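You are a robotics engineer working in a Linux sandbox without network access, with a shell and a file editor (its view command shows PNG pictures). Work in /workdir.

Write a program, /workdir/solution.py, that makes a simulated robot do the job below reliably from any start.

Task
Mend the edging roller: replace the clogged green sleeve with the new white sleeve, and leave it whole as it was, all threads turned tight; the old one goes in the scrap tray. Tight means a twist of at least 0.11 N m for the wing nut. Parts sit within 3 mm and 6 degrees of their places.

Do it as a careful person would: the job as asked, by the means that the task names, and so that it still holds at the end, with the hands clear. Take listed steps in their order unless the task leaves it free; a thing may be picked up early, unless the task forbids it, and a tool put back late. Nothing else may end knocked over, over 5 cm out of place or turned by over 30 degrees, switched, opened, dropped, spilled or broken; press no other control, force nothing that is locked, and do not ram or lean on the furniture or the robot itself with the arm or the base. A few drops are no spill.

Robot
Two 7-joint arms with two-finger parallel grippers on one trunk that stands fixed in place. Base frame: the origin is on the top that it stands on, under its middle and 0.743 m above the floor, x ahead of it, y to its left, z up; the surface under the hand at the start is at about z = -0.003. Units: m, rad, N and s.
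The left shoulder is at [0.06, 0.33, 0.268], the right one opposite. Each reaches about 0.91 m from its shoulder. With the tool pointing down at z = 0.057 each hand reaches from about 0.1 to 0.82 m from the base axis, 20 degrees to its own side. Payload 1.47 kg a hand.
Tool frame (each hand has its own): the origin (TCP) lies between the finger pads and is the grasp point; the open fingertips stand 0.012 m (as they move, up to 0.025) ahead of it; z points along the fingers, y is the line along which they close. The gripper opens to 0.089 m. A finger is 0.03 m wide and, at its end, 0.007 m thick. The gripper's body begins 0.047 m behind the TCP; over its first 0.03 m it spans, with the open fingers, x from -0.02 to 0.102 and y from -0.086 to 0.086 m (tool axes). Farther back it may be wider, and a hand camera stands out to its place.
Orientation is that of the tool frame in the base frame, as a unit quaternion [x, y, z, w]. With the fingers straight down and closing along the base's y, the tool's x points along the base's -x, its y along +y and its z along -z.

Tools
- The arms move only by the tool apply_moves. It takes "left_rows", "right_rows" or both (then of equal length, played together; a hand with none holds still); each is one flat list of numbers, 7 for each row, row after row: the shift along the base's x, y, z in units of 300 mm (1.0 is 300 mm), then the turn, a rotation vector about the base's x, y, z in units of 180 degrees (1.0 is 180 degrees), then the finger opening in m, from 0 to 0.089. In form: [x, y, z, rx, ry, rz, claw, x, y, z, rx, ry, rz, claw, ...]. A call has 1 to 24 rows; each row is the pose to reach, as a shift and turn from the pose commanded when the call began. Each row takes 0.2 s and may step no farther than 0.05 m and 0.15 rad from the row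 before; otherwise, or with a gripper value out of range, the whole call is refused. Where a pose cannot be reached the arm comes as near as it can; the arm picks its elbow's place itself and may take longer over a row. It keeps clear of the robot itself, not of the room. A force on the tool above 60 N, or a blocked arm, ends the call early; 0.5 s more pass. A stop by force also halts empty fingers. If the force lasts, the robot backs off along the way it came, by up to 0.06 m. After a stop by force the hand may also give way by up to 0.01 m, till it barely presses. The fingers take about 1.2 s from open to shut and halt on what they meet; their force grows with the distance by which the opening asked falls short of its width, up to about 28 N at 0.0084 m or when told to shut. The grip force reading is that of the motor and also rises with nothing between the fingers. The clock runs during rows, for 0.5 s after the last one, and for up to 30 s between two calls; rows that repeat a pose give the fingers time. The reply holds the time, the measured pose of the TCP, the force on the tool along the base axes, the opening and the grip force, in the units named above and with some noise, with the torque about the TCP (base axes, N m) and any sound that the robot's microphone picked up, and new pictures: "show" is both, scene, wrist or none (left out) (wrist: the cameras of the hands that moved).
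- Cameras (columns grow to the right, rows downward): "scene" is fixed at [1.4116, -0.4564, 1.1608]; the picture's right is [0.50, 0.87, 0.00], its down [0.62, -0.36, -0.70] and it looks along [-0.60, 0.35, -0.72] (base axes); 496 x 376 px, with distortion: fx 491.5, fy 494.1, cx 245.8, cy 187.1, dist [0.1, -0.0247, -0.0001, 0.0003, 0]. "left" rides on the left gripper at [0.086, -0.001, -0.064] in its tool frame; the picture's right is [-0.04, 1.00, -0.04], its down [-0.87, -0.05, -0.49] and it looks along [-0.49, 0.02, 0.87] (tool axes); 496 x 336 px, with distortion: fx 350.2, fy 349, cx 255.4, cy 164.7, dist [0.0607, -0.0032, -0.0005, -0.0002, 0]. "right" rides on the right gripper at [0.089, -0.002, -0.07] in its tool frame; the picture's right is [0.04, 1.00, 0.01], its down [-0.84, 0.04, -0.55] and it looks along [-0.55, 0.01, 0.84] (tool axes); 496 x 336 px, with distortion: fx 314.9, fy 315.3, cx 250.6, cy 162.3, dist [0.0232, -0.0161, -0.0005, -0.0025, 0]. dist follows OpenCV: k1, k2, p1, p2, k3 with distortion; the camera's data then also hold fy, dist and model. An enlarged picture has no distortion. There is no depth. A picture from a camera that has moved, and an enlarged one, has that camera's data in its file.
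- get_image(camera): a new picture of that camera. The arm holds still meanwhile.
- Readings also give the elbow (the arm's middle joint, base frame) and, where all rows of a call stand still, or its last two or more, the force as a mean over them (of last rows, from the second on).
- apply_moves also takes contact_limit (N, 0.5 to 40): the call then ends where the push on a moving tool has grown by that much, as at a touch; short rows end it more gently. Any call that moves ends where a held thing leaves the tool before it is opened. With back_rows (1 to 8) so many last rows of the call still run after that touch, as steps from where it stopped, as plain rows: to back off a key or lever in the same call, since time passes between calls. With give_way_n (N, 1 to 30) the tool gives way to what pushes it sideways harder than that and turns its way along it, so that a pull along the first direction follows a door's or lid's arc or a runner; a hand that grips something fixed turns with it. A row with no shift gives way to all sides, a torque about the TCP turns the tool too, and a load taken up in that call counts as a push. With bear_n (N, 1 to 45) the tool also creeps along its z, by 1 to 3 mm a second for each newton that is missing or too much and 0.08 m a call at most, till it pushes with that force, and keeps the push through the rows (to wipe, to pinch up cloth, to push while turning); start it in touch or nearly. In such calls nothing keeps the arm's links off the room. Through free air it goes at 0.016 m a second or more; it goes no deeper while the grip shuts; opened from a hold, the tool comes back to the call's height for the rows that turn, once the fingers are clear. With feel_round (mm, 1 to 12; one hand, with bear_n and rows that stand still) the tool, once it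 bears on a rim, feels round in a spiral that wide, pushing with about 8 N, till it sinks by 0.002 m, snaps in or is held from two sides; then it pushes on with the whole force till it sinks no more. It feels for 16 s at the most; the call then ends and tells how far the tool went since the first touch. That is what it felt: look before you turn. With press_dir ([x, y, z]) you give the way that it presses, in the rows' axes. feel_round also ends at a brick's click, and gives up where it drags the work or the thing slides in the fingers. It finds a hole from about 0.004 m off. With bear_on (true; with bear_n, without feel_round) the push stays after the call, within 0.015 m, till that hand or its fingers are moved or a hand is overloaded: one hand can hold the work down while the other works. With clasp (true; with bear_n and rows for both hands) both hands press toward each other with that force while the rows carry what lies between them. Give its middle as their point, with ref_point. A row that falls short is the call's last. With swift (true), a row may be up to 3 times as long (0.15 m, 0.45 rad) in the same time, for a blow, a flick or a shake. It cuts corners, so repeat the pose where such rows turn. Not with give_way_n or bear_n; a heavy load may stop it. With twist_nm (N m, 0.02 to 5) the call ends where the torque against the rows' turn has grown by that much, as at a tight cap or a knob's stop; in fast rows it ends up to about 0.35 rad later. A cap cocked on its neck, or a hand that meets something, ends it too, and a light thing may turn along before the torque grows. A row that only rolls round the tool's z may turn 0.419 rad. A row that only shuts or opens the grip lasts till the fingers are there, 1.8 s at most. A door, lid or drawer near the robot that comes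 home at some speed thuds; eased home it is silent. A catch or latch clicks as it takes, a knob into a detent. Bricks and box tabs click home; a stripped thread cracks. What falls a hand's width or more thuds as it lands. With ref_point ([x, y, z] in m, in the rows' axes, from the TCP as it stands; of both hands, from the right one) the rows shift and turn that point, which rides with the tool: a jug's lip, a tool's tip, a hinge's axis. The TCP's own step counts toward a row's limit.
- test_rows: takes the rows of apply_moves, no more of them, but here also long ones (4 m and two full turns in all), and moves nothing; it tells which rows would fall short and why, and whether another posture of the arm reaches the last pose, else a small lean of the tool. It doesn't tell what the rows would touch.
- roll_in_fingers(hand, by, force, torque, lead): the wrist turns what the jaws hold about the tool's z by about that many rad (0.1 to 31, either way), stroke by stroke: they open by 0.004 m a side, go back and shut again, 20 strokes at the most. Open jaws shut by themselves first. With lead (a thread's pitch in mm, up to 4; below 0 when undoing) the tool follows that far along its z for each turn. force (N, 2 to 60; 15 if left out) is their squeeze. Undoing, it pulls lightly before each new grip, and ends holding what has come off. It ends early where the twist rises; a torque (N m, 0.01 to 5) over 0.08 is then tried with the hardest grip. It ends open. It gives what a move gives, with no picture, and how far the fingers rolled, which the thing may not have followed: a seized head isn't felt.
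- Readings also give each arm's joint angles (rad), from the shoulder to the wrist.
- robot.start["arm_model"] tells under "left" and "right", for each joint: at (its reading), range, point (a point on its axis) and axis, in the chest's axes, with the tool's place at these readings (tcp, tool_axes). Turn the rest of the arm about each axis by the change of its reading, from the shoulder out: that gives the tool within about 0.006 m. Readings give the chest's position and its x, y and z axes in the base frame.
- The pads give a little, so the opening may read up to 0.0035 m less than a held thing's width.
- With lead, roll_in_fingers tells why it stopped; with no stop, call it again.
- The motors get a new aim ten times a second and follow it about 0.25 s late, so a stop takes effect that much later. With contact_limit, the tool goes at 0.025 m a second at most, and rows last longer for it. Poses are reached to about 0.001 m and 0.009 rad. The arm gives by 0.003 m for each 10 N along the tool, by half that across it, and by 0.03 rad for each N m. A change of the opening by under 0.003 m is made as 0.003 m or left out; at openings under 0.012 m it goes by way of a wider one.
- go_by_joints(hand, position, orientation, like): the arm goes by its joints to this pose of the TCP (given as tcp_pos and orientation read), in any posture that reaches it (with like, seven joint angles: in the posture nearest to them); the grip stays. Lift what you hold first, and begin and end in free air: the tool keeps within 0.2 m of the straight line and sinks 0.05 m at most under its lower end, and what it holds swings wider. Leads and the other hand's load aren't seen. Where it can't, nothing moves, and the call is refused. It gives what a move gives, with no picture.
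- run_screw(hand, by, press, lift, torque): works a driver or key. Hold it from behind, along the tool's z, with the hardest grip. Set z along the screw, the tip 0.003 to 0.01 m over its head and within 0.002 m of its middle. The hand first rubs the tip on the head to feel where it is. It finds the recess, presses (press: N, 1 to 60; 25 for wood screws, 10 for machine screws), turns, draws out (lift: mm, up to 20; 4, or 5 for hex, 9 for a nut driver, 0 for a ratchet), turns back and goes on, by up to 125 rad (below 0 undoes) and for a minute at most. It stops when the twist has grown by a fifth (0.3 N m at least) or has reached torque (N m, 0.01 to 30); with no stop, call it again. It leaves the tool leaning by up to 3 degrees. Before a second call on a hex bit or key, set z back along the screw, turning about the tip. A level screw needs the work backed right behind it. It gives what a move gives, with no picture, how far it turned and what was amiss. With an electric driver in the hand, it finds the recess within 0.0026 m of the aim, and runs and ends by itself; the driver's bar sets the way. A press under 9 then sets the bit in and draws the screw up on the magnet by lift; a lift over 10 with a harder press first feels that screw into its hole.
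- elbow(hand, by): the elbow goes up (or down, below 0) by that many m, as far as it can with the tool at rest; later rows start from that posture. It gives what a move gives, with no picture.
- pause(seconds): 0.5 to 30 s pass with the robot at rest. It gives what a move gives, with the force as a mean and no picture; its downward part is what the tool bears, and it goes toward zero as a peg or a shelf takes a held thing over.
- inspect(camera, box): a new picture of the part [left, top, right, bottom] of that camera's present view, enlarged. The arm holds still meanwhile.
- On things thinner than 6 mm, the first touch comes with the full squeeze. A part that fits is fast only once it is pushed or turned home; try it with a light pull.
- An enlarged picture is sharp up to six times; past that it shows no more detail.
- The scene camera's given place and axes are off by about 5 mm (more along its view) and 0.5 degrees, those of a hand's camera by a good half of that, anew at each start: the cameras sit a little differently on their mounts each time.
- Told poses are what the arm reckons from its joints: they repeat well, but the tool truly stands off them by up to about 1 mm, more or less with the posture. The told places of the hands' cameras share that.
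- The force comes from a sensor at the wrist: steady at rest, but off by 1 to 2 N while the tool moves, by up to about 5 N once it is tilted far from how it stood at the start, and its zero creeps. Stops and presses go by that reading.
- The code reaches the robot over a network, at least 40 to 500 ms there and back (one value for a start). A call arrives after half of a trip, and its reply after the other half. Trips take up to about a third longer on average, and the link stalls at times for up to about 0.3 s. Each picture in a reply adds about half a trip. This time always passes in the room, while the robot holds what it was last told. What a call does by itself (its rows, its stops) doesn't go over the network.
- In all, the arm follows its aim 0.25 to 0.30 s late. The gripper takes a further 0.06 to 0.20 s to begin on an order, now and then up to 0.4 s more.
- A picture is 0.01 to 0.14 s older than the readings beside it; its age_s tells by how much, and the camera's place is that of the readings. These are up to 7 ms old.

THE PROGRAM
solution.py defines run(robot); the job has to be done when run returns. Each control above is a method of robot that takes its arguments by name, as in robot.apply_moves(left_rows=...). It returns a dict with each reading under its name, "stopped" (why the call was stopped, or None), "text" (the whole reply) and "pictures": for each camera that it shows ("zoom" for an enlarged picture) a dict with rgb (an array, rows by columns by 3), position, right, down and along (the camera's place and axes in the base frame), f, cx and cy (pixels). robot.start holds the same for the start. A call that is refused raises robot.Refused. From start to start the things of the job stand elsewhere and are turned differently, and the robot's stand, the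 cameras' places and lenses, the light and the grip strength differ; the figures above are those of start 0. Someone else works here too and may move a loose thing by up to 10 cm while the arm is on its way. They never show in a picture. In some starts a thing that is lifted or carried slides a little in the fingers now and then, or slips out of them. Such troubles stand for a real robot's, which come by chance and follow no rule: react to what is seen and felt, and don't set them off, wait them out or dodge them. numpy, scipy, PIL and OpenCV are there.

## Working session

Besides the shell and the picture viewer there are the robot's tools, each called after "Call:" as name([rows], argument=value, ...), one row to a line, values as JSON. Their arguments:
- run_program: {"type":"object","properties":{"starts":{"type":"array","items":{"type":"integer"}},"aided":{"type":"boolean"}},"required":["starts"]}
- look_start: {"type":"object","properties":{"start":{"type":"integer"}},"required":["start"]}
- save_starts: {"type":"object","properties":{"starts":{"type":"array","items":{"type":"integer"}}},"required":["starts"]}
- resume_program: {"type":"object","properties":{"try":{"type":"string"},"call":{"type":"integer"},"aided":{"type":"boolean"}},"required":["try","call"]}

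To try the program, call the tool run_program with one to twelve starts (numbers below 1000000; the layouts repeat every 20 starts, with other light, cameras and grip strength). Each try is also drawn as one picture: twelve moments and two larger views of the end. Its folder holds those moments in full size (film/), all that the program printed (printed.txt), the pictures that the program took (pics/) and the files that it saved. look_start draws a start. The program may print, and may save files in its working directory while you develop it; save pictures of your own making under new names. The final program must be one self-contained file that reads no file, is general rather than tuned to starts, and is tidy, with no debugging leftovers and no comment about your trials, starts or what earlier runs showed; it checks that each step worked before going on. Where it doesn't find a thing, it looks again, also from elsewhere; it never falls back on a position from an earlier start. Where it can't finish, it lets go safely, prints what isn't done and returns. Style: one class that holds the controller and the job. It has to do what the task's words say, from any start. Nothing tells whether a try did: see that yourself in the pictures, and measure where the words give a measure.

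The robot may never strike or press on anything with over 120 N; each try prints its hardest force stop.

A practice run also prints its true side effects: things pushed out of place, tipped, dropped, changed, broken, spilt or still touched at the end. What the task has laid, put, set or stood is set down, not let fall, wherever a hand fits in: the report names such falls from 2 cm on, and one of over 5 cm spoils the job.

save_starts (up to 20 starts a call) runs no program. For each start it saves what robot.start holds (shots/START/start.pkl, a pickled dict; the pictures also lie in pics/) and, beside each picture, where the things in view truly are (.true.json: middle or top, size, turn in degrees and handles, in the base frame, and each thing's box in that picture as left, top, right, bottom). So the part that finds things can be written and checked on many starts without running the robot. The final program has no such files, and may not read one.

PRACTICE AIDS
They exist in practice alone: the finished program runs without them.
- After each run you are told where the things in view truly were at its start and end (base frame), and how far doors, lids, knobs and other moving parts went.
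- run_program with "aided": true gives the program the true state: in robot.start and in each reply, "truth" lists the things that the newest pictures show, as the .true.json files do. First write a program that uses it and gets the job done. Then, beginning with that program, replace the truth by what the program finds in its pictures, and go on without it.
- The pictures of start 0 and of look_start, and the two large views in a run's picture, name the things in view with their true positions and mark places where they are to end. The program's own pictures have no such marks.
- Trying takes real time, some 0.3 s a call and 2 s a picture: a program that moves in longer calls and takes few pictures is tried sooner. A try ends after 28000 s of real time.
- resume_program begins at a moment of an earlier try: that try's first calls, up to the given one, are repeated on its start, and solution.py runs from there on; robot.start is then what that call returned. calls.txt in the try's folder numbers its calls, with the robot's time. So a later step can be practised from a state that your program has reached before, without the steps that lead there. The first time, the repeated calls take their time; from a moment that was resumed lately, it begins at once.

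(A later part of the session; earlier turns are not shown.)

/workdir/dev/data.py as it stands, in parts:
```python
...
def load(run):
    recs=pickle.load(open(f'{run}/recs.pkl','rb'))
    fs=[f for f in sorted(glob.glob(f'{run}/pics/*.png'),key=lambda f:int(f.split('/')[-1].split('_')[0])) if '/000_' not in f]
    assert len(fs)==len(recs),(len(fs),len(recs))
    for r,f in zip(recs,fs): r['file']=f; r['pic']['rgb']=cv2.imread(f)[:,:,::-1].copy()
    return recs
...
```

```bash
cd /workdir && cat dev/data.py dev/t1.py dev/t2.py; cat short.sh mont.py; nproc; free -g
```

```text
import pickle,glob,numpy as np,cv2
def load(run):
    recs=pickle.load(open(f'{run}/recs.pkl','rb'))
    fs=[f for f in sorted(glob.glob(f'{run}/pics/*.png'),key=lambda f:int(f.split('/')[-1].split('_')[0])) if '/000_' not in f]
    assert len(fs)==len(recs),(len(fs),len(recs))
    for r,f in zip(recs,fs): r['file']=f; r['pic']['rgb']=cv2.imread(f)[:,:,::-1].copy()
    return recs
from scipy.spatial.transform import Rotation
np.set_printoptions(precision=2,suppress=True,linewidth=200)
def hand(r,h='left'):
    d=r['read']; return np.array(d[h+'_tcp_pos']),Rotation.from_quat(d[h+'_orientation']).as_matrix(),d[h+'_finger_gap']
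def draw(V,view,model,fit,k=2,txt=''):
    im=cv2.resize((255*(view['rgb']/255.)**0.75).astype('u1'),None,fx=k,fy=k,interpolation=cv2.INTER_CUBIC)
    v=V.corrected(view,fit.get('error',np.zeros(6)))
    p,t=V.outline(v,model,fit['origin'],fit['axes'],fit['scale'],1.0)
    for u in V.project(v,fit['origin']+p@fit['axes'].T*fit['scale']):
        cv2.circle(im,tuple(int(round(x*8)) for x in np.clip((u+.5)*k-.5,-99,9999)),8,(255,0,255),-1,cv2.LINE_AA,3)
    cv2.putText(im,txt,(4,16),0,0.55,(0,255,0),1)
    return im
def sheet(ims,cols,f='tmp/m.png'):
    h=max(i.shape[0] for i in ims); w=max(i.shape[1] for i in ims); rows=-(-len(ims)//cols)
    M=np.zeros((h*rows,w*cols,3),'u1')
    for k,i in enumerate(ims): M[k//cols*h:k//cols*h+i.shape[0],k%cols*w:k%cols*w+i.shape[1]]=i
    cv2.imwrite(f,M[:,:,::-1])
import sys,time; sys.path.insert(0,'dev')
from data import *
import vision as V
from vision import *
ims=[]; cal={}
for n in(0,2,3,4,5,6,7,8):
    recs=load(f'runs/008_start{n}'); T=recs[3]['truth']; t0=time.time()
    zb=T['new white sleeve']['foot_top_z'][0]; s=(T['brass spacer']['foot_top_z'][1]-zb)/0.168
    A=np.array(T['yellow edge guard']['centre']); A[2]=T['yellow edge guard']['foot_top_z'][0]
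    views=[make_view(r['pic']) for r in recs[1:4]]; model={'guard':0,'spacer':12}
    # first camera error from one view
    v=views[1]; sh=grid(v['axes'].T[:2],(0.008,0.008),0.0004); sc=match(v,model,A,UPRIGHT,s,sh); e0=np.r_[-sh[sc.argmax()]@v['axes'],0,0,0]
    views=[corrected(v,e0) for v in views]
    f=refine(views,model,A,UPRIGHT,s,freedom(np.eye(3)[:2]*0.005,scale=0.0001,camera=True))
    print(n,'s %.3f'%s,'match %.2f q %.2f'%(sc.max(),f['quality']),(f['origin']-A)*1000,(e0+f['error'])*1000,'t %.1f'%(time.time()-t0))
    cal[n]=(s,zb,e0+f['error'],f['origin'])
    ims.append(draw(V,views[0],model,f)[20:600,200:800])
sheet(ims[:6],3); pickle.dump(cal,open('tmp/cal.pkl','wb'))
import sys,time; sys.path.insert(0,'dev')
from data import *
import vision as V
from vision import *
N={'nut':'wing nut','spacer':'brass spacer','guard':'yellow edge guard','plug':'black end plug','new sleeve':'new white sleeve','hub':'grey inner hub','old sleeve':'clogged green sleeve'}
cal=pickle.load(open('tmp/cal.pkl','rb')); XY=np.eye(3)[:2]
ims={}; out={}
def add(k,n,txt,v,model,f):
    out.setdefault(k,[]).append(txt)
    u=project(v,f['origin']+UP*0.01+UP*(0.085 if 'new sleeve' in k else 0)).astype(int)*2; im=np.pad(draw(V,v,model,f),((400,400),(400,400),(0,0))); r=160 if ('nut' in k or 'spacer' in k) else 300
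    u=np.clip(u,0,[992,660])+400; im=cv2.resize(im[u[1]-r:u[1]+r,u[0]-r:u[0]+r],(320,320)); cv2.putText(im,f'{n} {k}',(4,16),0,0.5,(0,255,0),1)
    ims.setdefault(k,[]).append(im)
for n in(0,2,3,4,5,6,7,8):
    recs=load(f'runs/008_start{n}'); s,zb,err,G=cal[n]
    views=[make_view(r['pic'],err) for r in recs[1:4]]; o=G+UP*0.023*s; model={'nut':0}
    yaws=np.arange(0,180,5)*DEG; sh=grid([UP],[0.002],0.0005)
    sc=np.array([sum(match(v,model,o,turned(UP*y),s,sh,1.5) for v in views)/3 for y in yaws]); i,j=np.unravel_index(sc.argmax(),sc.shape)
    f=refine(views,model,o+sh[j],turned(UP*yaws[i]),s,freedom(np.eye(3)*0.001,[UP*0.1])); t=recs[3]['truth']['wing nut']
    add('nut on axle',n,'%.2f/%.2f q%.2f dz%.1f y%.0f'%(sc.max(),np.median(sc[:,j]),f['quality'],1000*(f['origin'][2]-t['foot_top_z'][0]),(np.degrees(np.arctan2(f['axes'][1,0],f['axes'][0,0]))-t['yaw']+90)%180-90),views[1],model,f)
    for k,r in enumerate(recs[4:],4):
        if r['cam']!='left' or r['kind']!='inspect': continue
        tcp,R,gap=hand(r); T=r['truth']; v=make_view(r['pic'],err); v['hand']=(tcp,R,gap)
        near=[(p,T[N[p]]) for p in('nut','spacer','guard','plug','new sleeve') if N[p] in T and np.linalg.norm(np.array(T[N[p]]['centre'][:2])-tcp[:2])<0.006]
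        if not near: continue
        p,t=max(near,key=lambda x:x[1]['centre'][2]); o=np.r_[t['centre'][:2],t['foot_top_z'][0]]; model={p:0}; ax=turned(UP*t['yaw']*DEG)
        if r['read']['left_finger_force']>15:
            o=o+R[:,1]*((tcp-o)@R[:,1]); sh=grid([R[:,0],R[:,2]],(0.006,0.006),0.0004); pit=np.arange(-12,13,3)*DEG; piv=UP*(0.09 if p=='new sleeve' else 0.01)
            sc=np.array([match(v,model,o+piv-turned(R[:,1]*a)@piv,turned(R[:,1]*a)@ax,s,sh,1.5) for a in pit]); i,j=np.unravel_index(sc.argmax(),sc.shape); Q=turned(R[:,1]*pit[i])
            f=refine([v],model,o+piv-Q@piv+sh[j],Q@ax,s,freedom([R[:,0]*0.003,R[:,2]*0.003,R[:,1]*0.0005],[R[:,1]*0.1]))
            add(p+' in hand',n,'%.2f q%.2f %s %.0f'%(sc.max(),f['quality'],np.round((f['origin']-o)@R*1000,1),np.degrees(f['axes'][:,2]@R[:,0])),v,model,f)
        elif o[2]<zb+0.003 and tcp[2]-t['foot_top_z'][1]>0.04:
            sh=grid(XY,(0.03,0.03),0.0005); sc=match(v,model,o,ax,s,sh); far=np.linalg.norm(sh,axis=1)>0.008
            f=refine([v],model,o+sh[sc.argmax()],ax,s,freedom(XY*0.003,[UP*0.1] if p=='nut' else []))
            g=refine([v],model,f['origin'],f['axes'],s,freedom(XY*0.003,scale=0.03))
            add(p+' on board',n,'%.2f/%.2f q%.2f %s s%+.1f'%(sc.max(),sc[far].max(),f['quality'],np.round((f['origin']-o)[:2]*1000,1),100*(g['scale']/s-1)),v,model,f)
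for k in out: print(k,' | '.join(out[k]).replace('  ',' '))
sheet([i for k in ims for i in (ims[k][::2]+ims[k])[:6] if k not in('guard on board','plug on board','spacer on board','guard in hand','new sleeve on board')],6)
#!/bin/bash
sed -E 's/ T \[[^]]*\]//; s/ z \[[^]]*\]//; s/stopped in row ([0-9]+)[^[]*/STOP\1 /; s/ +/ /g' | cut -c1-${1:-190}
import sys,glob,numpy as np
from PIL import Image, ImageDraw
out=sys.argv[1]; cols=int(sys.argv[2]); fs=sys.argv[3:]
ims=[Image.open(f).convert('RGB') for f in fs]
w=max(i.width for i in ims); h=max(i.height for i in ims)
rows=(len(ims)+cols-1)//cols
M=Image.new('RGB',(w*cols,h*rows))
for k,i in enumerate(ims):
    ImageDraw.Draw(i).text((2,2),fs[k].replace('runs/','').replace('pics/',''),fill=(0,255,0))
    M.paste(i,((k%cols)*w,(k//cols)*h))
M.save(out)
2
               total        used        free      shared  buff/cache   available
Mem:               3           0           3           0           0           3
Swap:              0           0           0
```

View /workdir/tmp/all_left_0.png

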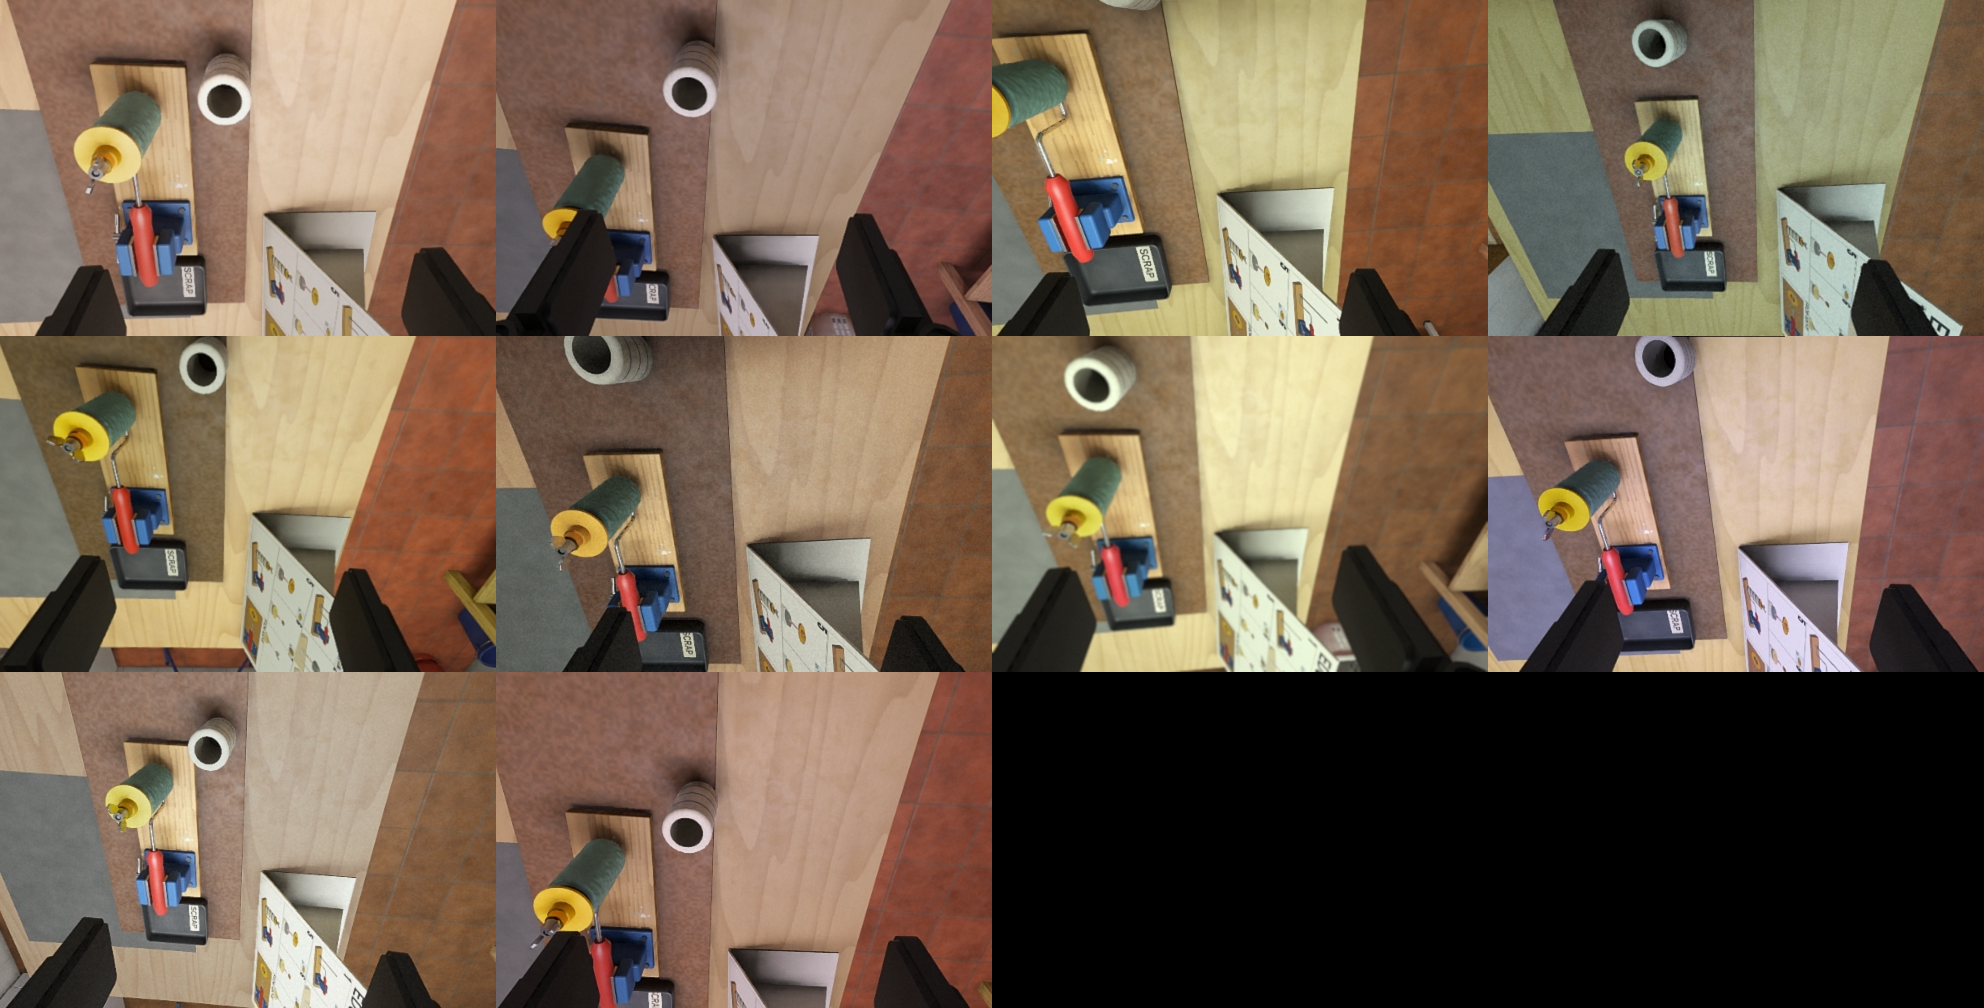

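View /workdir/tmp/all_scene_0.png

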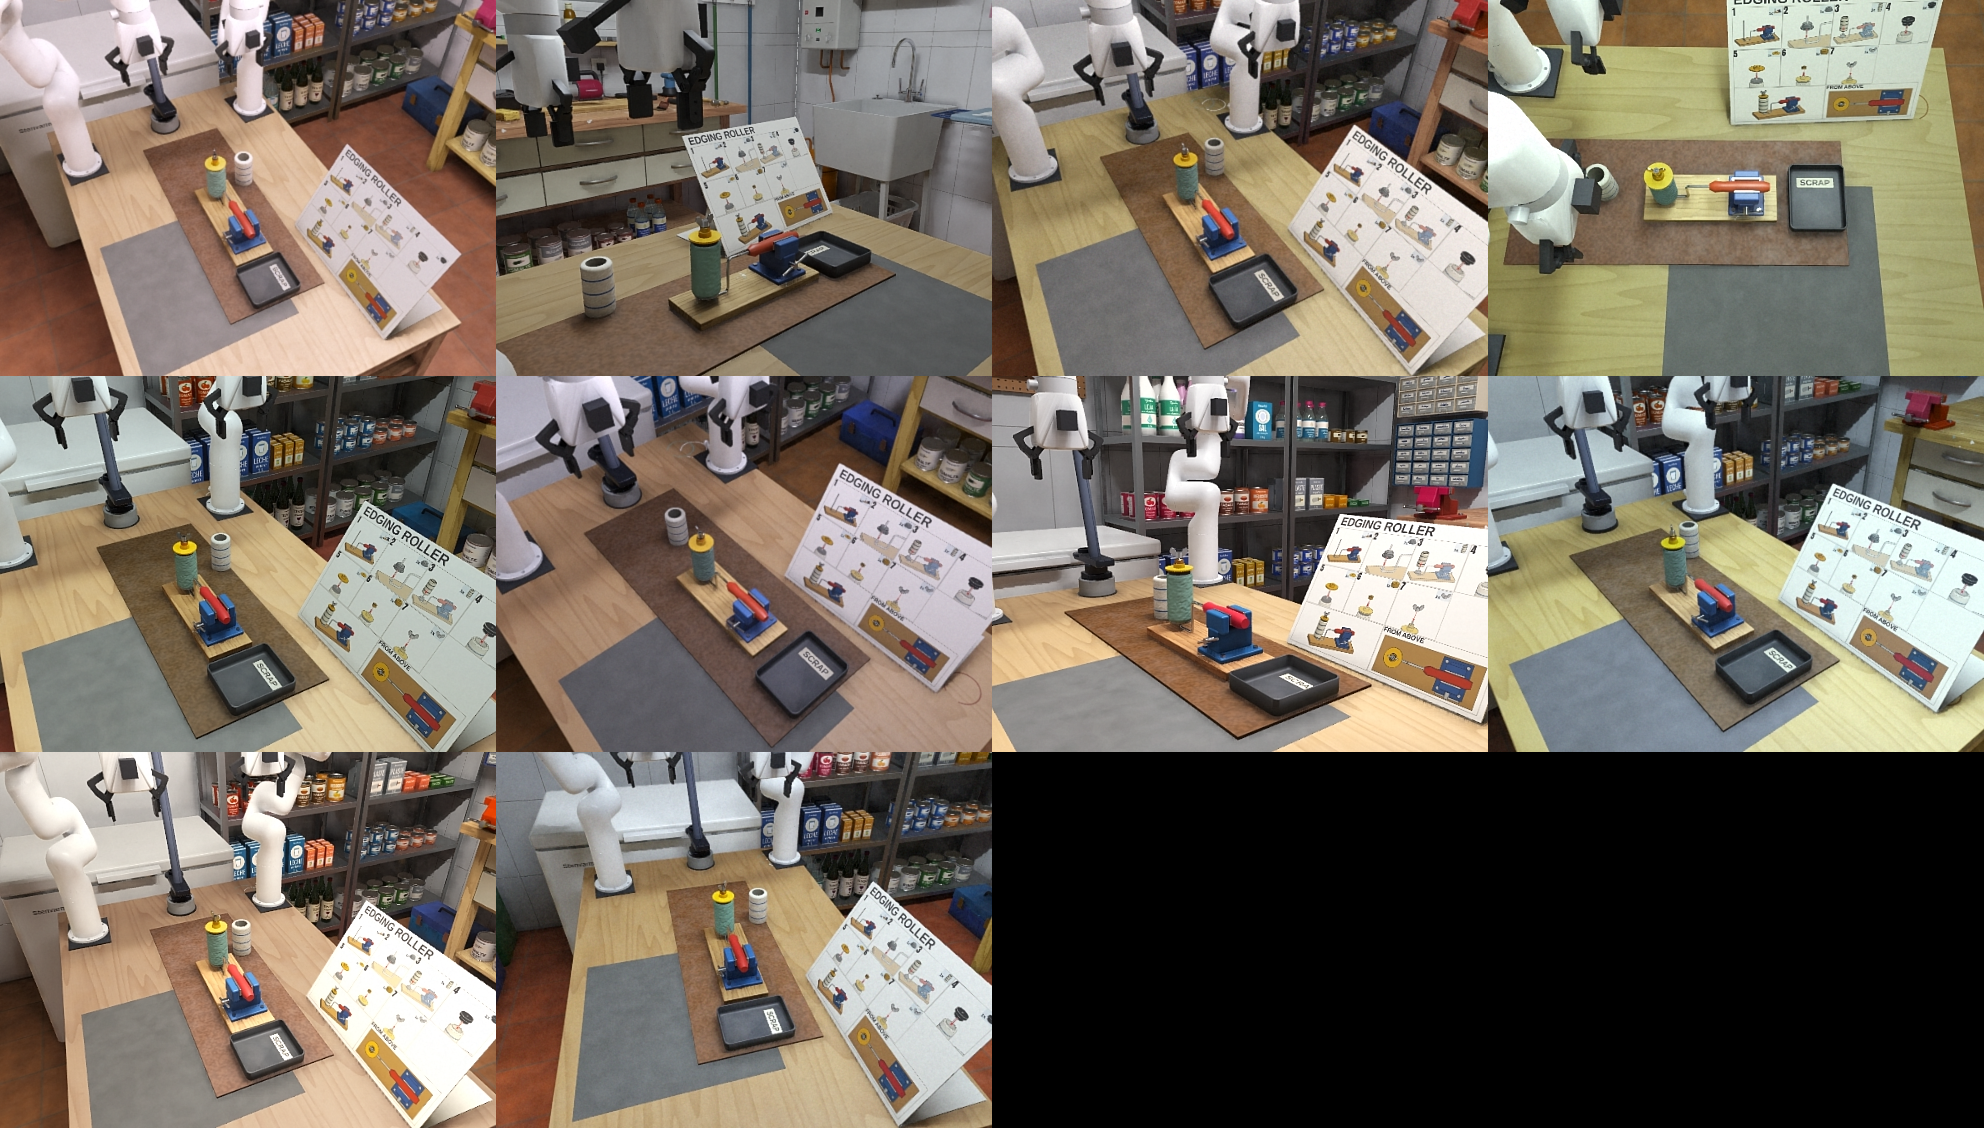

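```bash
cd /workdir && ls runs/008_start0 runs/008_start0/pics | tr '\n' ' '; python3 -c "
import json;d=json.load(open('shots/0/pics/000_scene.true.json'));print(json.dumps(d)[:3000])"; ls shots/0 shots/0/pics
```

```text
runs/008_start0: calls.txt film film.png log.txt pics printed.txt recs.pkl solution.py  runs/008_start0/pics: 000_left.json 000_left.png 000_right.json 000_right.png 000_scene.json 000_scene.png 006_right.json 006_right.png 009_zoom.json 009_zoom.png 012_zoom.json 012_zoom.png 014_zoom.json 014_zoom.png 047_zoom.json 047_zoom.png 048_zoom.json 048_zoom.png 054_zoom.json 054_zoom.png 058_zoom.json 058_zoom.png 063_zoom.json 063_zoom.png 064_zoom.json 064_zoom.png 070_zoom.json 070_zoom.png 074_zoom.json 074_zoom.png 079_zoom.json 079_zoom.png 080_zoom.json 080_zoom.png 086_zoom.json 086_zoom.png 090_zoom.json 090_zoom.png 114_zoom.json 114_zoom.png 115_zoom.json 115_zoom.png 120_zoom.json 120_zoom.png 123_left.json 123_left.png 125_zoom.json 125_zoom.png 137_right.json 137_right.png 142_right.json 142_right.png 150_left.json 150_left.png 151_zoom.json 151_zoom.png 152_zoom.json 152_zoom.png 153_zoom.json 153_zoom.png 157_left.json 157_left.png 160_zoom.json 160_zoom.png 163_zoom.json 163_zoom.png 168_zoom.json 168_zoom.png 169_zoom.json 169_zoom.png 175_zoom.json 175_zoom.png 178_left.json 178_left.png 181_zoom.json 181_zoom.png 184_zoom.json 184_zoom.png 189_zoom.json 189_zoom.png 190_zoom.json 190_zoom.png 196_zoom.json 196_zoom.png 202_zoom.json 202_zoom.png 205_left.json 205_left.png 208_zoom.json 208_zoom.png 211_zoom.json 211_zoom.png 216_zoom.json 216_zoom.png 217_zoom.json 217_zoom.png 222_zoom.json 222_zoom.png 225_left.json 225_left.png 228_zoom.json 228_zoom.png 232_zoom.json 232_zoom.png 236_zoom.json 236_zoom.png 237_zoom.json 237_zoom.png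 242_zoom.json 242_zoom.png 245_left.json 245_left.png 249_zoom.json 249_zoom.png 252_zoom.json 252_zoom.png 257_zoom.json 257_zoom.png 258_zoom.json 258_zoom.png 262_zoom.json 262_zoom.png 291_zoom.json 291_zoom.png 292_right.json 292_right.png {"time_s": 0.0, "things": [{"name": "new white sleeve", "centre": [0.406, 0.105, 0.056], "size": [0.058, 0.056, 0.107], "yaw": 150.0, "tilt": 0, "foot_top_z": [0.003, 0.11], "box": [234, 151, 253, 186]}, {"name": "yellow edge guard", "centre": [0.438, -0.009, 0.166], "size": [0.062, 0.062, 0.013], "yaw": -4.0, "tilt": 0, "foot_top_z": [0.16, 0.173], "box": [205, 156, 226, 171]}, {"name": "brass spacer", "centre": [0.438, -0.009, 0.178], "size": [0.019, 0.018, 0.01], "yaw": -4.0, "tilt": 0, "foot_top_z": [0.173, 0.182], "box": [212, 157, 218, 163]}, {"name": "wing nut", "centre": [0.438, -0.009, 0.196], "size": [0.04, 0.015, 0.022], "yaw": 153.0, "tilt": 0, "foot_top_z": [0.185, 0.207], "box": [212, 148, 217, 160]}, {"name": "clogged green sleeve", "centre": [0.438, -0.009, 0.097], "size": [0.058, 0.056, 0.107], "yaw": -4.0, "tilt": 0, "foot_top_z": [0.043, 0.15], "box": [206, 166, 226, 197]}, {"name": "roller scrap", "top": [0.781, -0.034, 0.007], "size": [0.12, 0.137], "yaw": -4.0}, {"name": "repair board", "centre": [0.476, -0.012, 0.0], "size": [0.744, 0.286, 0.006], "yaw": -4.0, "tilt": 0, "foot_top_z": [-0.003, 0.003], "box": [142, 127, 325, 325]}]}
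shots/0:
pics
start.pkl

shots/0/pics:
000_left.json
000_left.png
000_left.true.json
000_right.json
000_right.png
000_right.true.json
000_scene.json
000_scene.png
000_scene.true.json
```

```bash
cd /workdir && P=runs/008_start0/pics; python3 mont.py tmp/m.png 4 $P/009_zoom.png $P/047_zoom.png $P/048_zoom.png $P/054_zoom.png $P/058_zoom.png $P/063_zoom.png $P/064_zoom.png $P/114_zoom.png $P/115_zoom.png $P/123_left.png $P/137_right.png $P/142_right.png $P/150_left.png $P/151_zoom.png $P/152_zoom.png $P/292_right.png
```

```text
(no output)
```

View /workdir/tmp/m.png

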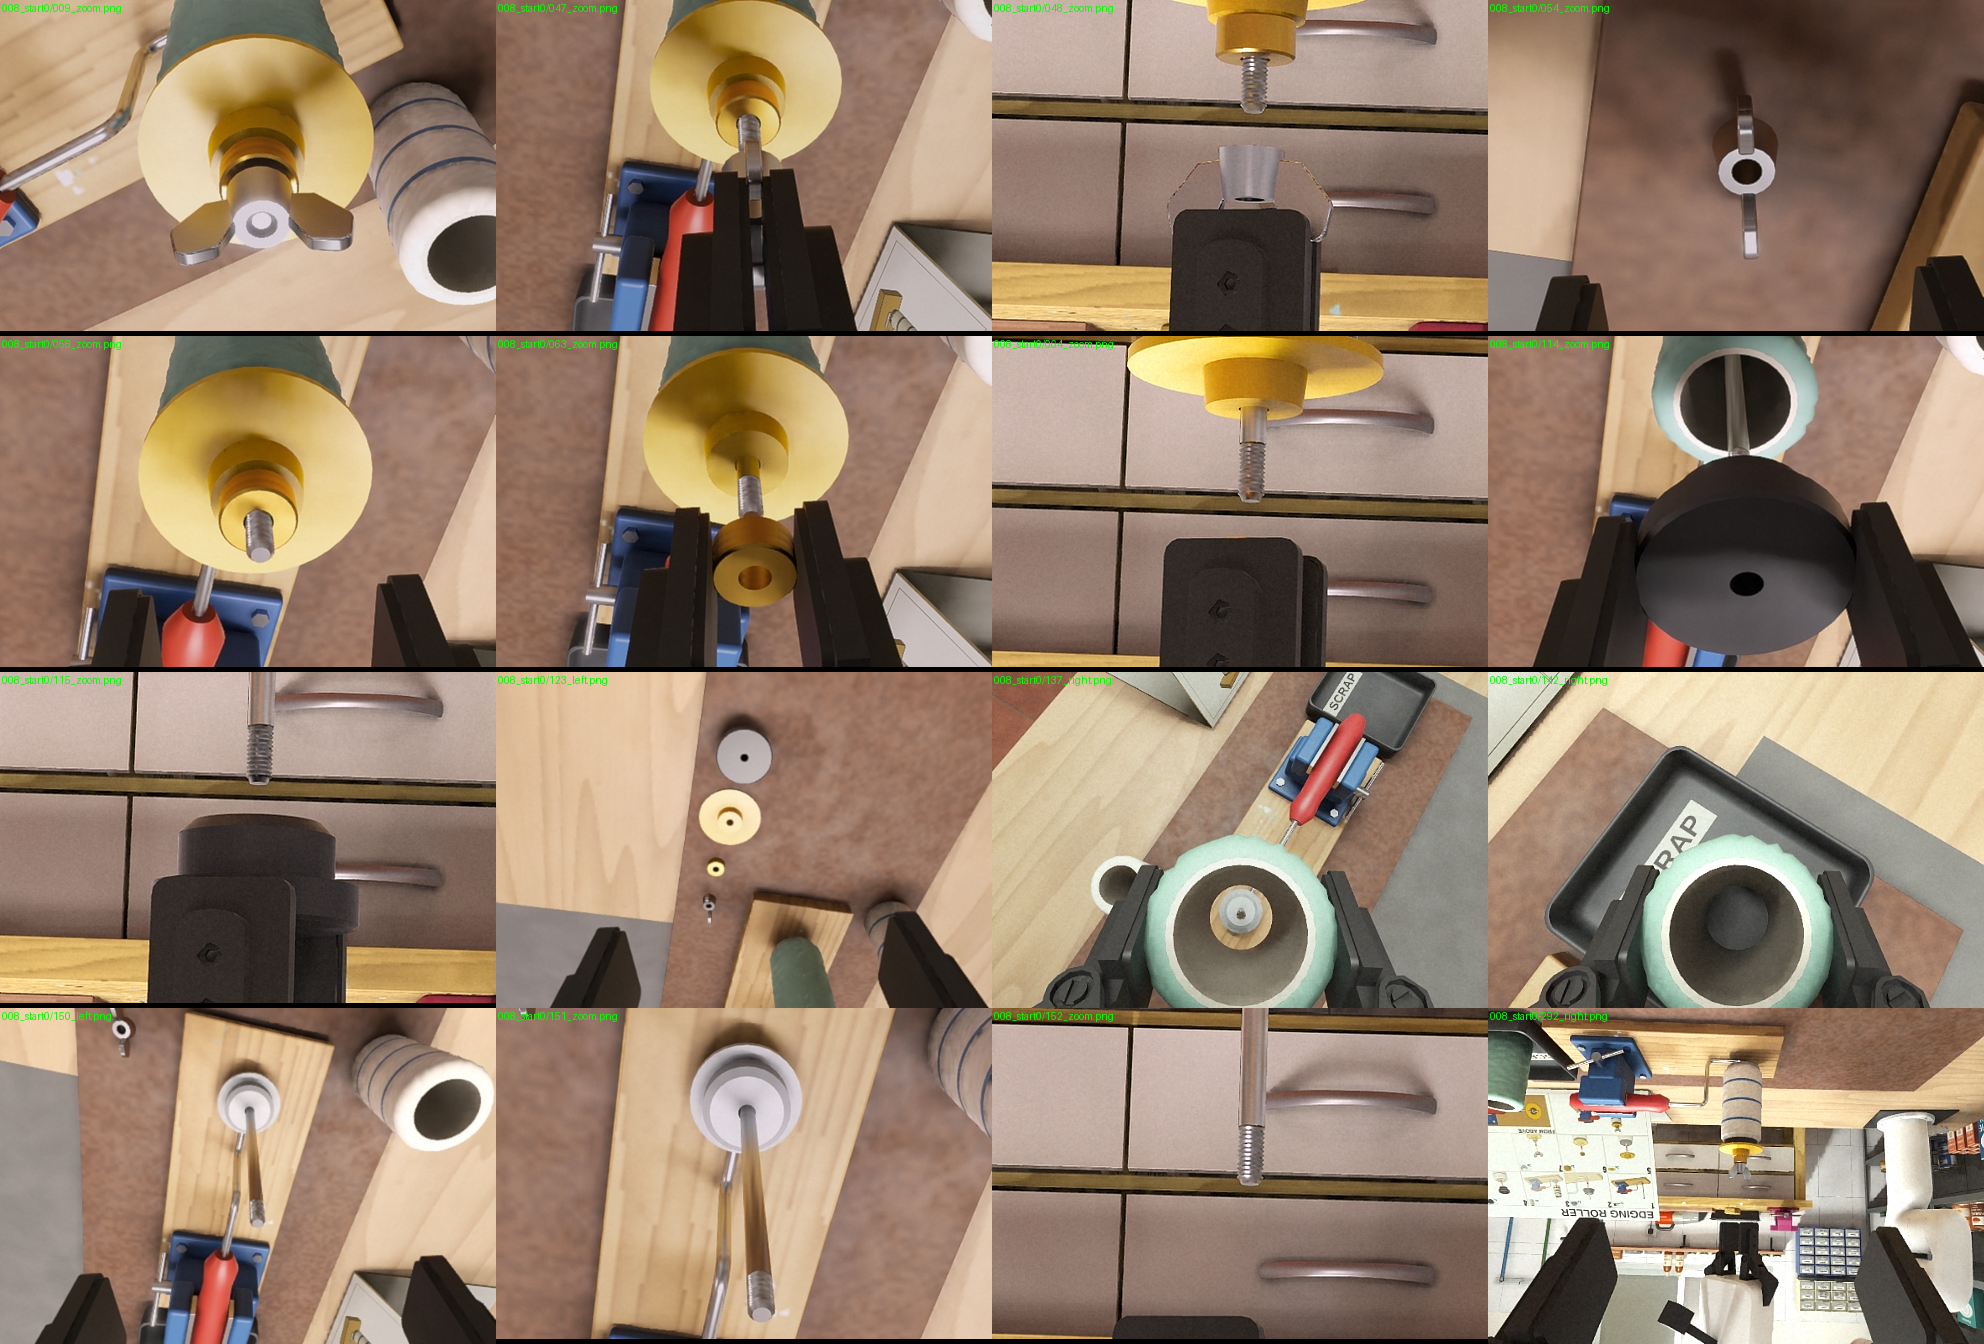

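```bash
cd /workdir && grep -n -B6 -A8 MOVED runs/008_start8/log.txt | ./short.sh 170; grep -n "black end plug" runs/008_start8/log.txt | head -4; grep "yellow" runs/007_start1/log.txt | head; python3 - <<'E'
import json
for n in (1,8):
    d=json.load(open(f'shots/{n}/pics/000_scene.true.json'))
    print([ (t['name'],t.get('centre'),t['size'],t['yaw']) for t in d['things'] if t['name'] in('repair board','brass spacer')])
E
sed -n 1,12p runs/008_start8/calls.txt | cut -c1-150; tail -2 runs/008_start8/calls.txt | cut -c1-150; grep -h NOTE runs/008_*/log.txt | sed -E 's/[0-9.]+/N/g' | sort | uniq -c | cut -c1-330
```

```text
67- new white sleeve [0.429, 0.018, 0.269] -15.0 0
68-138 261.3 set [0.4288 0.0178 0.1503] err [-0.2 -0.2 0. ] az 94.9 F [0.1, -0.1, 1.4] gap 0.0563 27.7 q7 2.011 STOP23 
69-expected 0.15036400298360225
70- new white sleeve [0.428, 0.017, 0.094] -15.0 0
71- black end plug [0.222, -0.089, 0.014] 120.0 0
72- black end plug [0.204, -0.024, 0.014] 122.0 0
73:MOVED
74- black end plug [0.204, -0.024, 0.014] 122.0 0
75- black end plug [0.204, -0.024, 0.014] 122.0 0
76-158 287.2 grip [ 0.2035 -0.0236 0.0422] err [-0.5 0.4 0.3] az -169.9 F [0.2, 0.0, 1.2] gap 0.0468 27.2 q7 -1.908 
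77- black end plug [0.429, 0.018, 0.219] 122.0 0
78-162 291.4 inhand [0.4296 0.018 0.2467] err [ 0.6 -0. 0.1] az -169.9 F [-0.1, -0.1, 0.4] gap 0.0468 27.1 q7 -2.34 
79-164 298.8 mount [0.4288 0.018 0.1725] err [-0.2 0. 0. ] az -169.9 F [0.0, 0.5, 1.7] gap 0.0468 27.5 q7 -2.466 STOP23 
80-expected 0.1725593833699929
81-169 305.4 touch [0.4292 0.0183 0.1814] err [ 0.1 -0.5 0. ] az -169.9 F [0.2, 0.0, 1.4] gap 0.0176 0.0 q7 -2.456 STOP6 
32:    black end plug [0.429, 0.018, 0.144] 2.0 0
46:    black end plug [0.428, 0.018, 0.213] 120.0 0
48:92 178.4 set black end plug [ 0.223 -0.089  0.042] err [0.4 0.3 0. ] az -170.0 z [-0.002  -0.0002] F [0.0, -0.1, 1.1] T [0.03, 0.0, 0.0] gap 0.0464 27.4 q7 -1.592 stopped in row 8 (left hand): the force on the tool changed by as much as was asked; the c 
50:    black end plug [0.222, -0.089, 0.014] 120.0 0
    yellow edge guard [0.527, -0.012, 0.152] -5.0 0
    yellow edge guard [0.527, -0.012, 0.194] -5.0 0
69 136.5 set yellow edge guard [ 0.3788 -0.0997  0.0309] err [-0.  -0.3  0. ] az -169.9 z [ 0.0022 -0.0018] F [0.3, -0.3, 0.6] T [0.01, 0.02, 0.01] gap 0.0223 28.0 q7 -1.983 stopped in row 8 (left hand): the force on the tool changed by as much as was asked; the c 
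    yellow edge guard [0.378, -0.1, 0.007] -5.0 0
    yellow edge guard [0.379, -0.101, 0.007] -5.0 0
    yellow edge guard [0.402, -0.038, 0.007] -5.0 0
{'new white sleeve': {'name': 'new white sleeve', 'centre': [0.528, -0.013, 0.088], 'size': [0.053, 0.052, 0.098], 'yaw': 138.0, 'tilt': 0, 'foot_top_z': [0.038, 0.137]}, 'grey inner hub': {'name': 'grey inner hub', 'centre': [0.527, -0.013, 0.043], 'size': [0.045, 0.043, 0.018], 'yaw': -5.0, 'tilt': 0, 'foot_top_z': [0.034, 0.052]}, 'black end plug': {'name': 'black end plug', 'centre': [0.527, -0.013, 0.134], 'size': [0.045, 0.043, 0.023], 'yaw': 154.0, 'tilt': 0, 'foot_top_z': [0.123, 0.146]}, 'yellow edge guard': {'name': 'yellow edge guard', 'centre': [0.422, 0.001, 0.007], 'size': [0.057, 0.057, 0.012], 'yaw': -9.0, 'tilt': 0, 'foot_top_z': [0.001, 0.013]}, 'brass spacer': {'name': 'brass spacer', 'centre': [0.438, -0.111, 0.005], 'size': [0.018, 0.017, 0.009], 'yaw': -5.0, 'tilt': 0, 'foot_top_z': [0.001, 0.01]}, 'wing nut': {'name': 'wing nut', 'centre': [0.488, -0.115, 0.011], 'size': [0.037, 0.014, 0.02], 'yaw': 10.0, 'tilt': 0, 'foot_top_z': [0.001, 0.021]}, 'clogged green sleeve': {'name': 'clogged green sleeve', 'centre': [0.851, -0.06, 0.054], 'size': [0.053, 0.052, 0.098], 'yaw': -5.0, 'tilt': 0, 'foot_top_z': [0.005, 0.104]}, 'roller scrap': {'name': 'roller scrap', 'top': [0.856, -0.042, 0.005], 'size': [0.123, 0.148], 'yaw': -5.0}, 'repair board': {'name': 'repair board', 'centre': [0.558, -0.016, -0.002], 'size': [0.729, 0.274, 0.006], 'yaw': -5.0, 'tilt': 0, 'foot_top_z': [-0.005, 0.001]}, 'clamped roller frame': {'name': 'clamped roller frame', 'centre': [0.625, -0.022, 0.09], 'size': [0.296, 0.108, 0.177], 'yaw': -5.0, 'tilt': 0, 'foot_top_z': [0.001, 0.178]}, 'scrap tray': {'name': 'scrap tray', 'centre':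 [0.856, -0.042, 0.017], 'size': [0.13, 0.154, 0.032], 'yaw': -5.0, 'tilt': 0, 'foot_top_z': [0.001, 0.033]}, 'leaflet': {'name': 'leaflet', 'centre': [0.91, 0.227, 0.128], 'size': [0.42, 0.193, 0.265], 'yaw': 1.0, 'tilt': 0, 'foot_top_z': [-0.005, 0.26]}}
[('brass spacer', [0.527, -0.012, 0.162], [0.018, 0.017, 0.009], -5.0), ('repair board', [0.558, -0.015, -0.002], [0.729, 0.274, 0.006], -5.0)]
[('brass spacer', [0.429, 0.018, 0.174], [0.019, 0.018, 0.009], 2.0)]
1 1.5 s apply_moves
2 3.5 s apply_moves
3 5.5 s apply_moves
4 7.7 s apply_moves
5 8.0 s get_image
6 9.5 s apply_moves
7 12.0 s apply_moves
8 12.3 s inspect
9 14.0 s apply_moves
10 14.3 s inspect
11 16.1 s apply_moves
12 16.4 s inspect
251 450.3 s inspect
252 450.7 s get_image
      2 NOTE N right hand out of reach, approached as far as the arm can: row N (row N: joint N, N at its end (N is at the shoulder); short by N m and N rad)
      1 NOTE N right hand out of reach, approached as far as the arm can: row N (row N: the arm is stretched; short by N m and N rad)
      4 NOTE N stopped in row N (left hand): it sank and bears again, or is held from two sides; the commanded pose is now the measured one
      5 NOTE N stopped in row N (left hand): the torque grew by the amount asked; the commanded pose is now the measured one
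      1 NOTE N the left tool went since the first touch: [-N, -N, -N]
      2 NOTE N the left tool went since the first touch: [-N, N, -N]
      1 NOTE N the left tool went since the first touch: [N, N, -N]
```

```bash
cd /workdir && grep -v NOTE runs/008_start3/log.txt | tail -62 | sed -E 's/ z \[[^]]*\]//; s/stopped in row ([0-9]+)[^[]*/STOP\1 /; s/ +/ /g' | cut -c1-175
```

```text
[-1.08, -0.372, 0.543, 2.384, 0.929, 1.651, 0.833]
 grey inner hub [0.428, 0.029, 0.037] 2.0 0
 new white sleeve [0.294, 0.042, 0.044] -135.0 0
 new white sleeve [0.294, 0.042, 0.044] -135.0 0
138 272.6 grip [0.2942 0.0418 0.0946] err [ 0.2 -0.2 0.6] az 175.2 F [0.2, 0.3, 0.0] T [-0.04, 0.04, 0.0] gap 0.0496 27.6 q7 -2.391 
 new white sleeve [0.428, 0.029, 0.237] -134.0 0
143 285.1 set [0.4274 0.0281 0.1301] err [-0.6 -0.9 0. ] az 175.2 F [0.2, 0.1, 0.3] T [-0.04, 0.01, 0.0] gap 0.0496 26.9 q7 -2.494 STOP21 
expected 0.1297568601264594
 new white sleeve [0.427, 0.028, 0.08] -134.0 0
 black end plug [0.224, -0.083, 0.007] 119.0 0
 black end plug [0.224, -0.083, 0.007] 119.0 0
157 301.8 grip [ 0.2238 -0.0835 0.0351] err [-0.2 -0.5 -0.7] az -170.0 F [0.3, 0.1, -0.1] T [-0.04, 0.06, 0.0] gap 0.0412 28.0 q7 -1.566 
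 black end plug [0.428, 0.029, 0.193] 118.0 0
161 306.5 inhand [0.4277 0.0286 0.2205] err [-0.3 -0.4 0.4] az -170.0 F [0.1, 0.5, -0.5] T [-0.07, 0.02, 0.01] gap 0.0412 28.2 q7 -2.274 
163 312.9 mount [0.4279 0.0288 0.1611] err [-0.1 -0.2 0. ] az -170.0 F [0.4, 1.0, -1.0] T [-0.08, 0.04, 0.01] gap 0.0412 28.3 q7 -2.25 STOP19 
expected 0.15238474454953876
168 319.9 touch [0.4279 0.0284 0.1669] err [-0.1 -0.1 0. ] az -170.0 F [0.2, 0.4, -0.6] T [-0.05, 0.04, 0.01] gap 0.0183 0.0 q7 -2.251 STOP7 
expected 0.16024999999999998
169 321.8 bear [0.4282 0.0277 0.16 ] err [ 0.2 -0.8 -6.9] az -170.0 F [-0.3, 2.0, 6.1] T [0.06, 0.12, 0.02] gap 0.0188 1.0 q7 -2.244 
171 324.8 up [0.4275 0.0284 0.2154] err [-0.2 -0.2 -0.9] az -170.0 F [0.4, 0.2, -0.5] T [-0.04, 0.06, 0.0] gap 0.0183 0.1 q7 -2.271 
 black end plug [0.428, 0.029, 0.124] 118.0 0
 yellow edge guard [0.294, -0.079, 0.002] 7.0 0
 yellow edge guard [0.294, -0.079, 0.002] 7.0 0
182 337.4 grip [ 0.2942 -0.079 0.0271] err [ 0.2 0. -0. ] az -170.0 F [0.2, 0.2, -0.5] T [-0.02, 0.04, 0.01] gap 0.0209 27.7 q7 -1.696 
 yellow edge guard [0.427, 0.028, 0.186] 8.0 0
186 341.8 inhand [0.4274 0.0287 0.211 ] err [-0.6 -0.3 -0.4] az -170.0 F [0.3, 0.5, -0.7] T [-0.07, 0.04, 0.0] gap 0.0209 27.9 q7 -2.269 
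188 347.4 mount [0.4284 0.029 0.1656] err [0.4 0. 0. ] az -170.0 F [0.3, 0.4, 0.4] T [-0.02, 0.04, 0.01] gap 0.0209 28.3 q7 -2.248 STOP14 
expected 0.16539853769602206
190 350.1 up [0.4278 0.029 0.2158] err [-0.6 0.3 -0.5] az -170.0 F [0.3, 0.3, -0.5] T [-0.04, 0.04, 0.01] gap 0.036 0.1 q7 -2.271 
 yellow edge guard [0.428, 0.029, 0.141] 8.0 0
 brass spacer [0.353, -0.08, 0.001] 3.0 0
 brass spacer [0.353, -0.08, 0.001] 3.0 0
201 362.6 grip [ 0.3533 -0.0799 0.024 ] err [ 0.3 0.1 -0.1] az -170.0 F [0.2, 0.3, -0.5] T [-0.03, 0.03, 0.0] gap 0.0168 28.0 q7 -1.787 
 brass spacer [0.427, 0.029, 0.185] 3.0 0
205 366.8 inhand [0.4278 0.0298 0.2079] err [-0.2 0.8 -0.5] az -169.9 F [0.4, 0.3, -0.7] T [-0.05, 0.06, 0.0] gap 0.0168 27.6 q7 -2.264 
207 371.6 mount [0.4286 0.0291 0.1737] err [0.6 0.1 0. ] az -169.9 F [0.3, 0.5, 0.2] T [-0.08, 0.05, 0.0] gap 0.0168 27.7 q7 -2.243 STOP10 
expected 0.1736021528447336
209 374.1 up [0.4279 0.0297 0.2158] err [-0.2 0.7 -0.5] az -169.9 F [0.4, 0.3, -0.8] T [-0.05, 0.06, 0.01] gap 0.0316 0.1 q7 -2.265 
 brass spacer [0.428, 0.029, 0.15] 3.0 0
 wing nut [0.404, -0.078, 0.006] 10.0 0
 wing nut [0.404, -0.078, 0.006] 10.0 0
220 386.0 grip [ 0.4044 -0.0769 0.0351] err [0.4 1.1 0.9] az -169.9 F [0.3, 0.3, -0.7] T [-0.04, 0.03, 0.0] gap 0.0029 25.1 q7 -1.876 
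 wing nut [0.429, 0.028, 0.19] 170.0 0
225 393.1 inhand [0.4281 0.0286 0.2193] err [ 0.1 -0.4 0.8] az -10.0 F [0.2, 0.3, -0.9] T [-0.04, 0.02, 0.0] gap 0.0029 24.7 q7 0.518 
227 396.8 mount [0.4276 0.0289 0.2028] err [-0.4 -0.1 0. ] az -9.9 F [0.1, 0.5, -1.0] T [-0.06, 0.05, 0.0] gap 0.0029 25.3 q7 0.522 STOP4 
expected 0.19311077686906214
228 406.6 felt [0.4265 0.0289 0.1992] err [0. 0. 0.] az -9.5 F [2.4, -0.9, -0.8] T [-0.09, 0.24, -0.02] gap 0.0029 25.2 q7 0.529 STOP3 ['the left tool went since the first tou
229 407.9 mount [0.4265 0.0289 0.1992] err [0. 0. 0.] az -9.5 F [1.5, 0.0, -0.4] T [-0.08, 0.23, -0.01] gap 0.0029 24.6 q7 0.529 STOP3 
230 410.3 screw [0.4281 0.0285 0.199 ] err [ 1.6 -0.4 0.4] az 170.1 F [4.3, -2.3, -2.3] T [-0.14, -0.09, 0.01] gap 0.0032 25.2 q7 -2.615 
 wing nut [0.428, 0.029, 0.17] -10.0 0
233 418.6 screw [0.4282 0.0289 0.1979] err [ 1.7 0. -0.1] az 170.2 F [5.9, -2.5, -1.2] T [-0.06, 0.02, 0.01] gap 0.0032 24.8 q7 -2.616 
235 426.1 screw [0.4279 0.0287 0.1974] err [ 1.4 -0.2 -0. ] az 170.0 F [4.2, -2.1, -1.0] T [-0.08, 0.06, 0.0] gap 0.0032 25.5 q7 -2.615 
237 434.3 screw [0.4274 0.0289 0.1973] err [0.9 0. 0.5] az 170.6 F [3.1, -2.5, -0.4] T [-0.13, 0.14, 0.0] gap 0.0032 25.7 q7 -2.608 
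239 441.1 screw [0.4279 0.0295 0.196 ] err [ 1.4 0.6 -0.2] az 170.6 F [5.7, -2.8, -0.9] T [-0.15, 0.07, 0.0] gap 0.0032 25.1 q7 -2.606 
241 449.2 screw [0.4281 0.0295 0.1958] err [1.6 0.6 0.2] az 170.4 F [6.5, -2.9, -0.8] T [-0.18, -0.06, 0.01] gap 0.0032 24.9 q7 -2.609 
243 457.0 screw [0.4276 0.0297 0.1949] err [ 1.1 0.8 -0.1] az 170.2 F [3.8, -2.9, -0.8] T [-0.19, 0.08, 0.01] gap 0.0032 25.1 q7 -2.609 
245 464.7 screw [0.4279 0.0299 0.1944] err [ 1.4 1. -0. ] az 170.2 F [5.3, -2.7, -0.9] T [-0.11, -0.08, 0.0] gap 0.0032 24.8 q7 -2.616 
247 472.8 screw [0.4276 0.0293 0.1931] err [ 1.1 0.4 -0.7] az 170.2 F [3.2, -2.8, -0.8] T [-0.2, 0.07, 0.01] gap 0.0032 25.2 q7 -2.611 
249 480.2 screw [0.4276 0.0296 0.193 ] err [ 1.1 0.7 -0.2] az 170.2 F [3.1, -2.9, -0.6] T [-0.09, -0.12, 0.01] gap 0.0032 25.2 q7 -2.615 
251 487.6 screw [0.4271 0.0305 0.1923] err [0.6 1.6 0. ] az -147.6 F [-1.3, 1.9, -0.3] T [-0.07, 0.11, 0.59] gap 0.0041 25.8 q7 -1.885 STOP8 
 wing nut [0.427, 0.03, 0.165] 35.0 0
864.4949126243591
```

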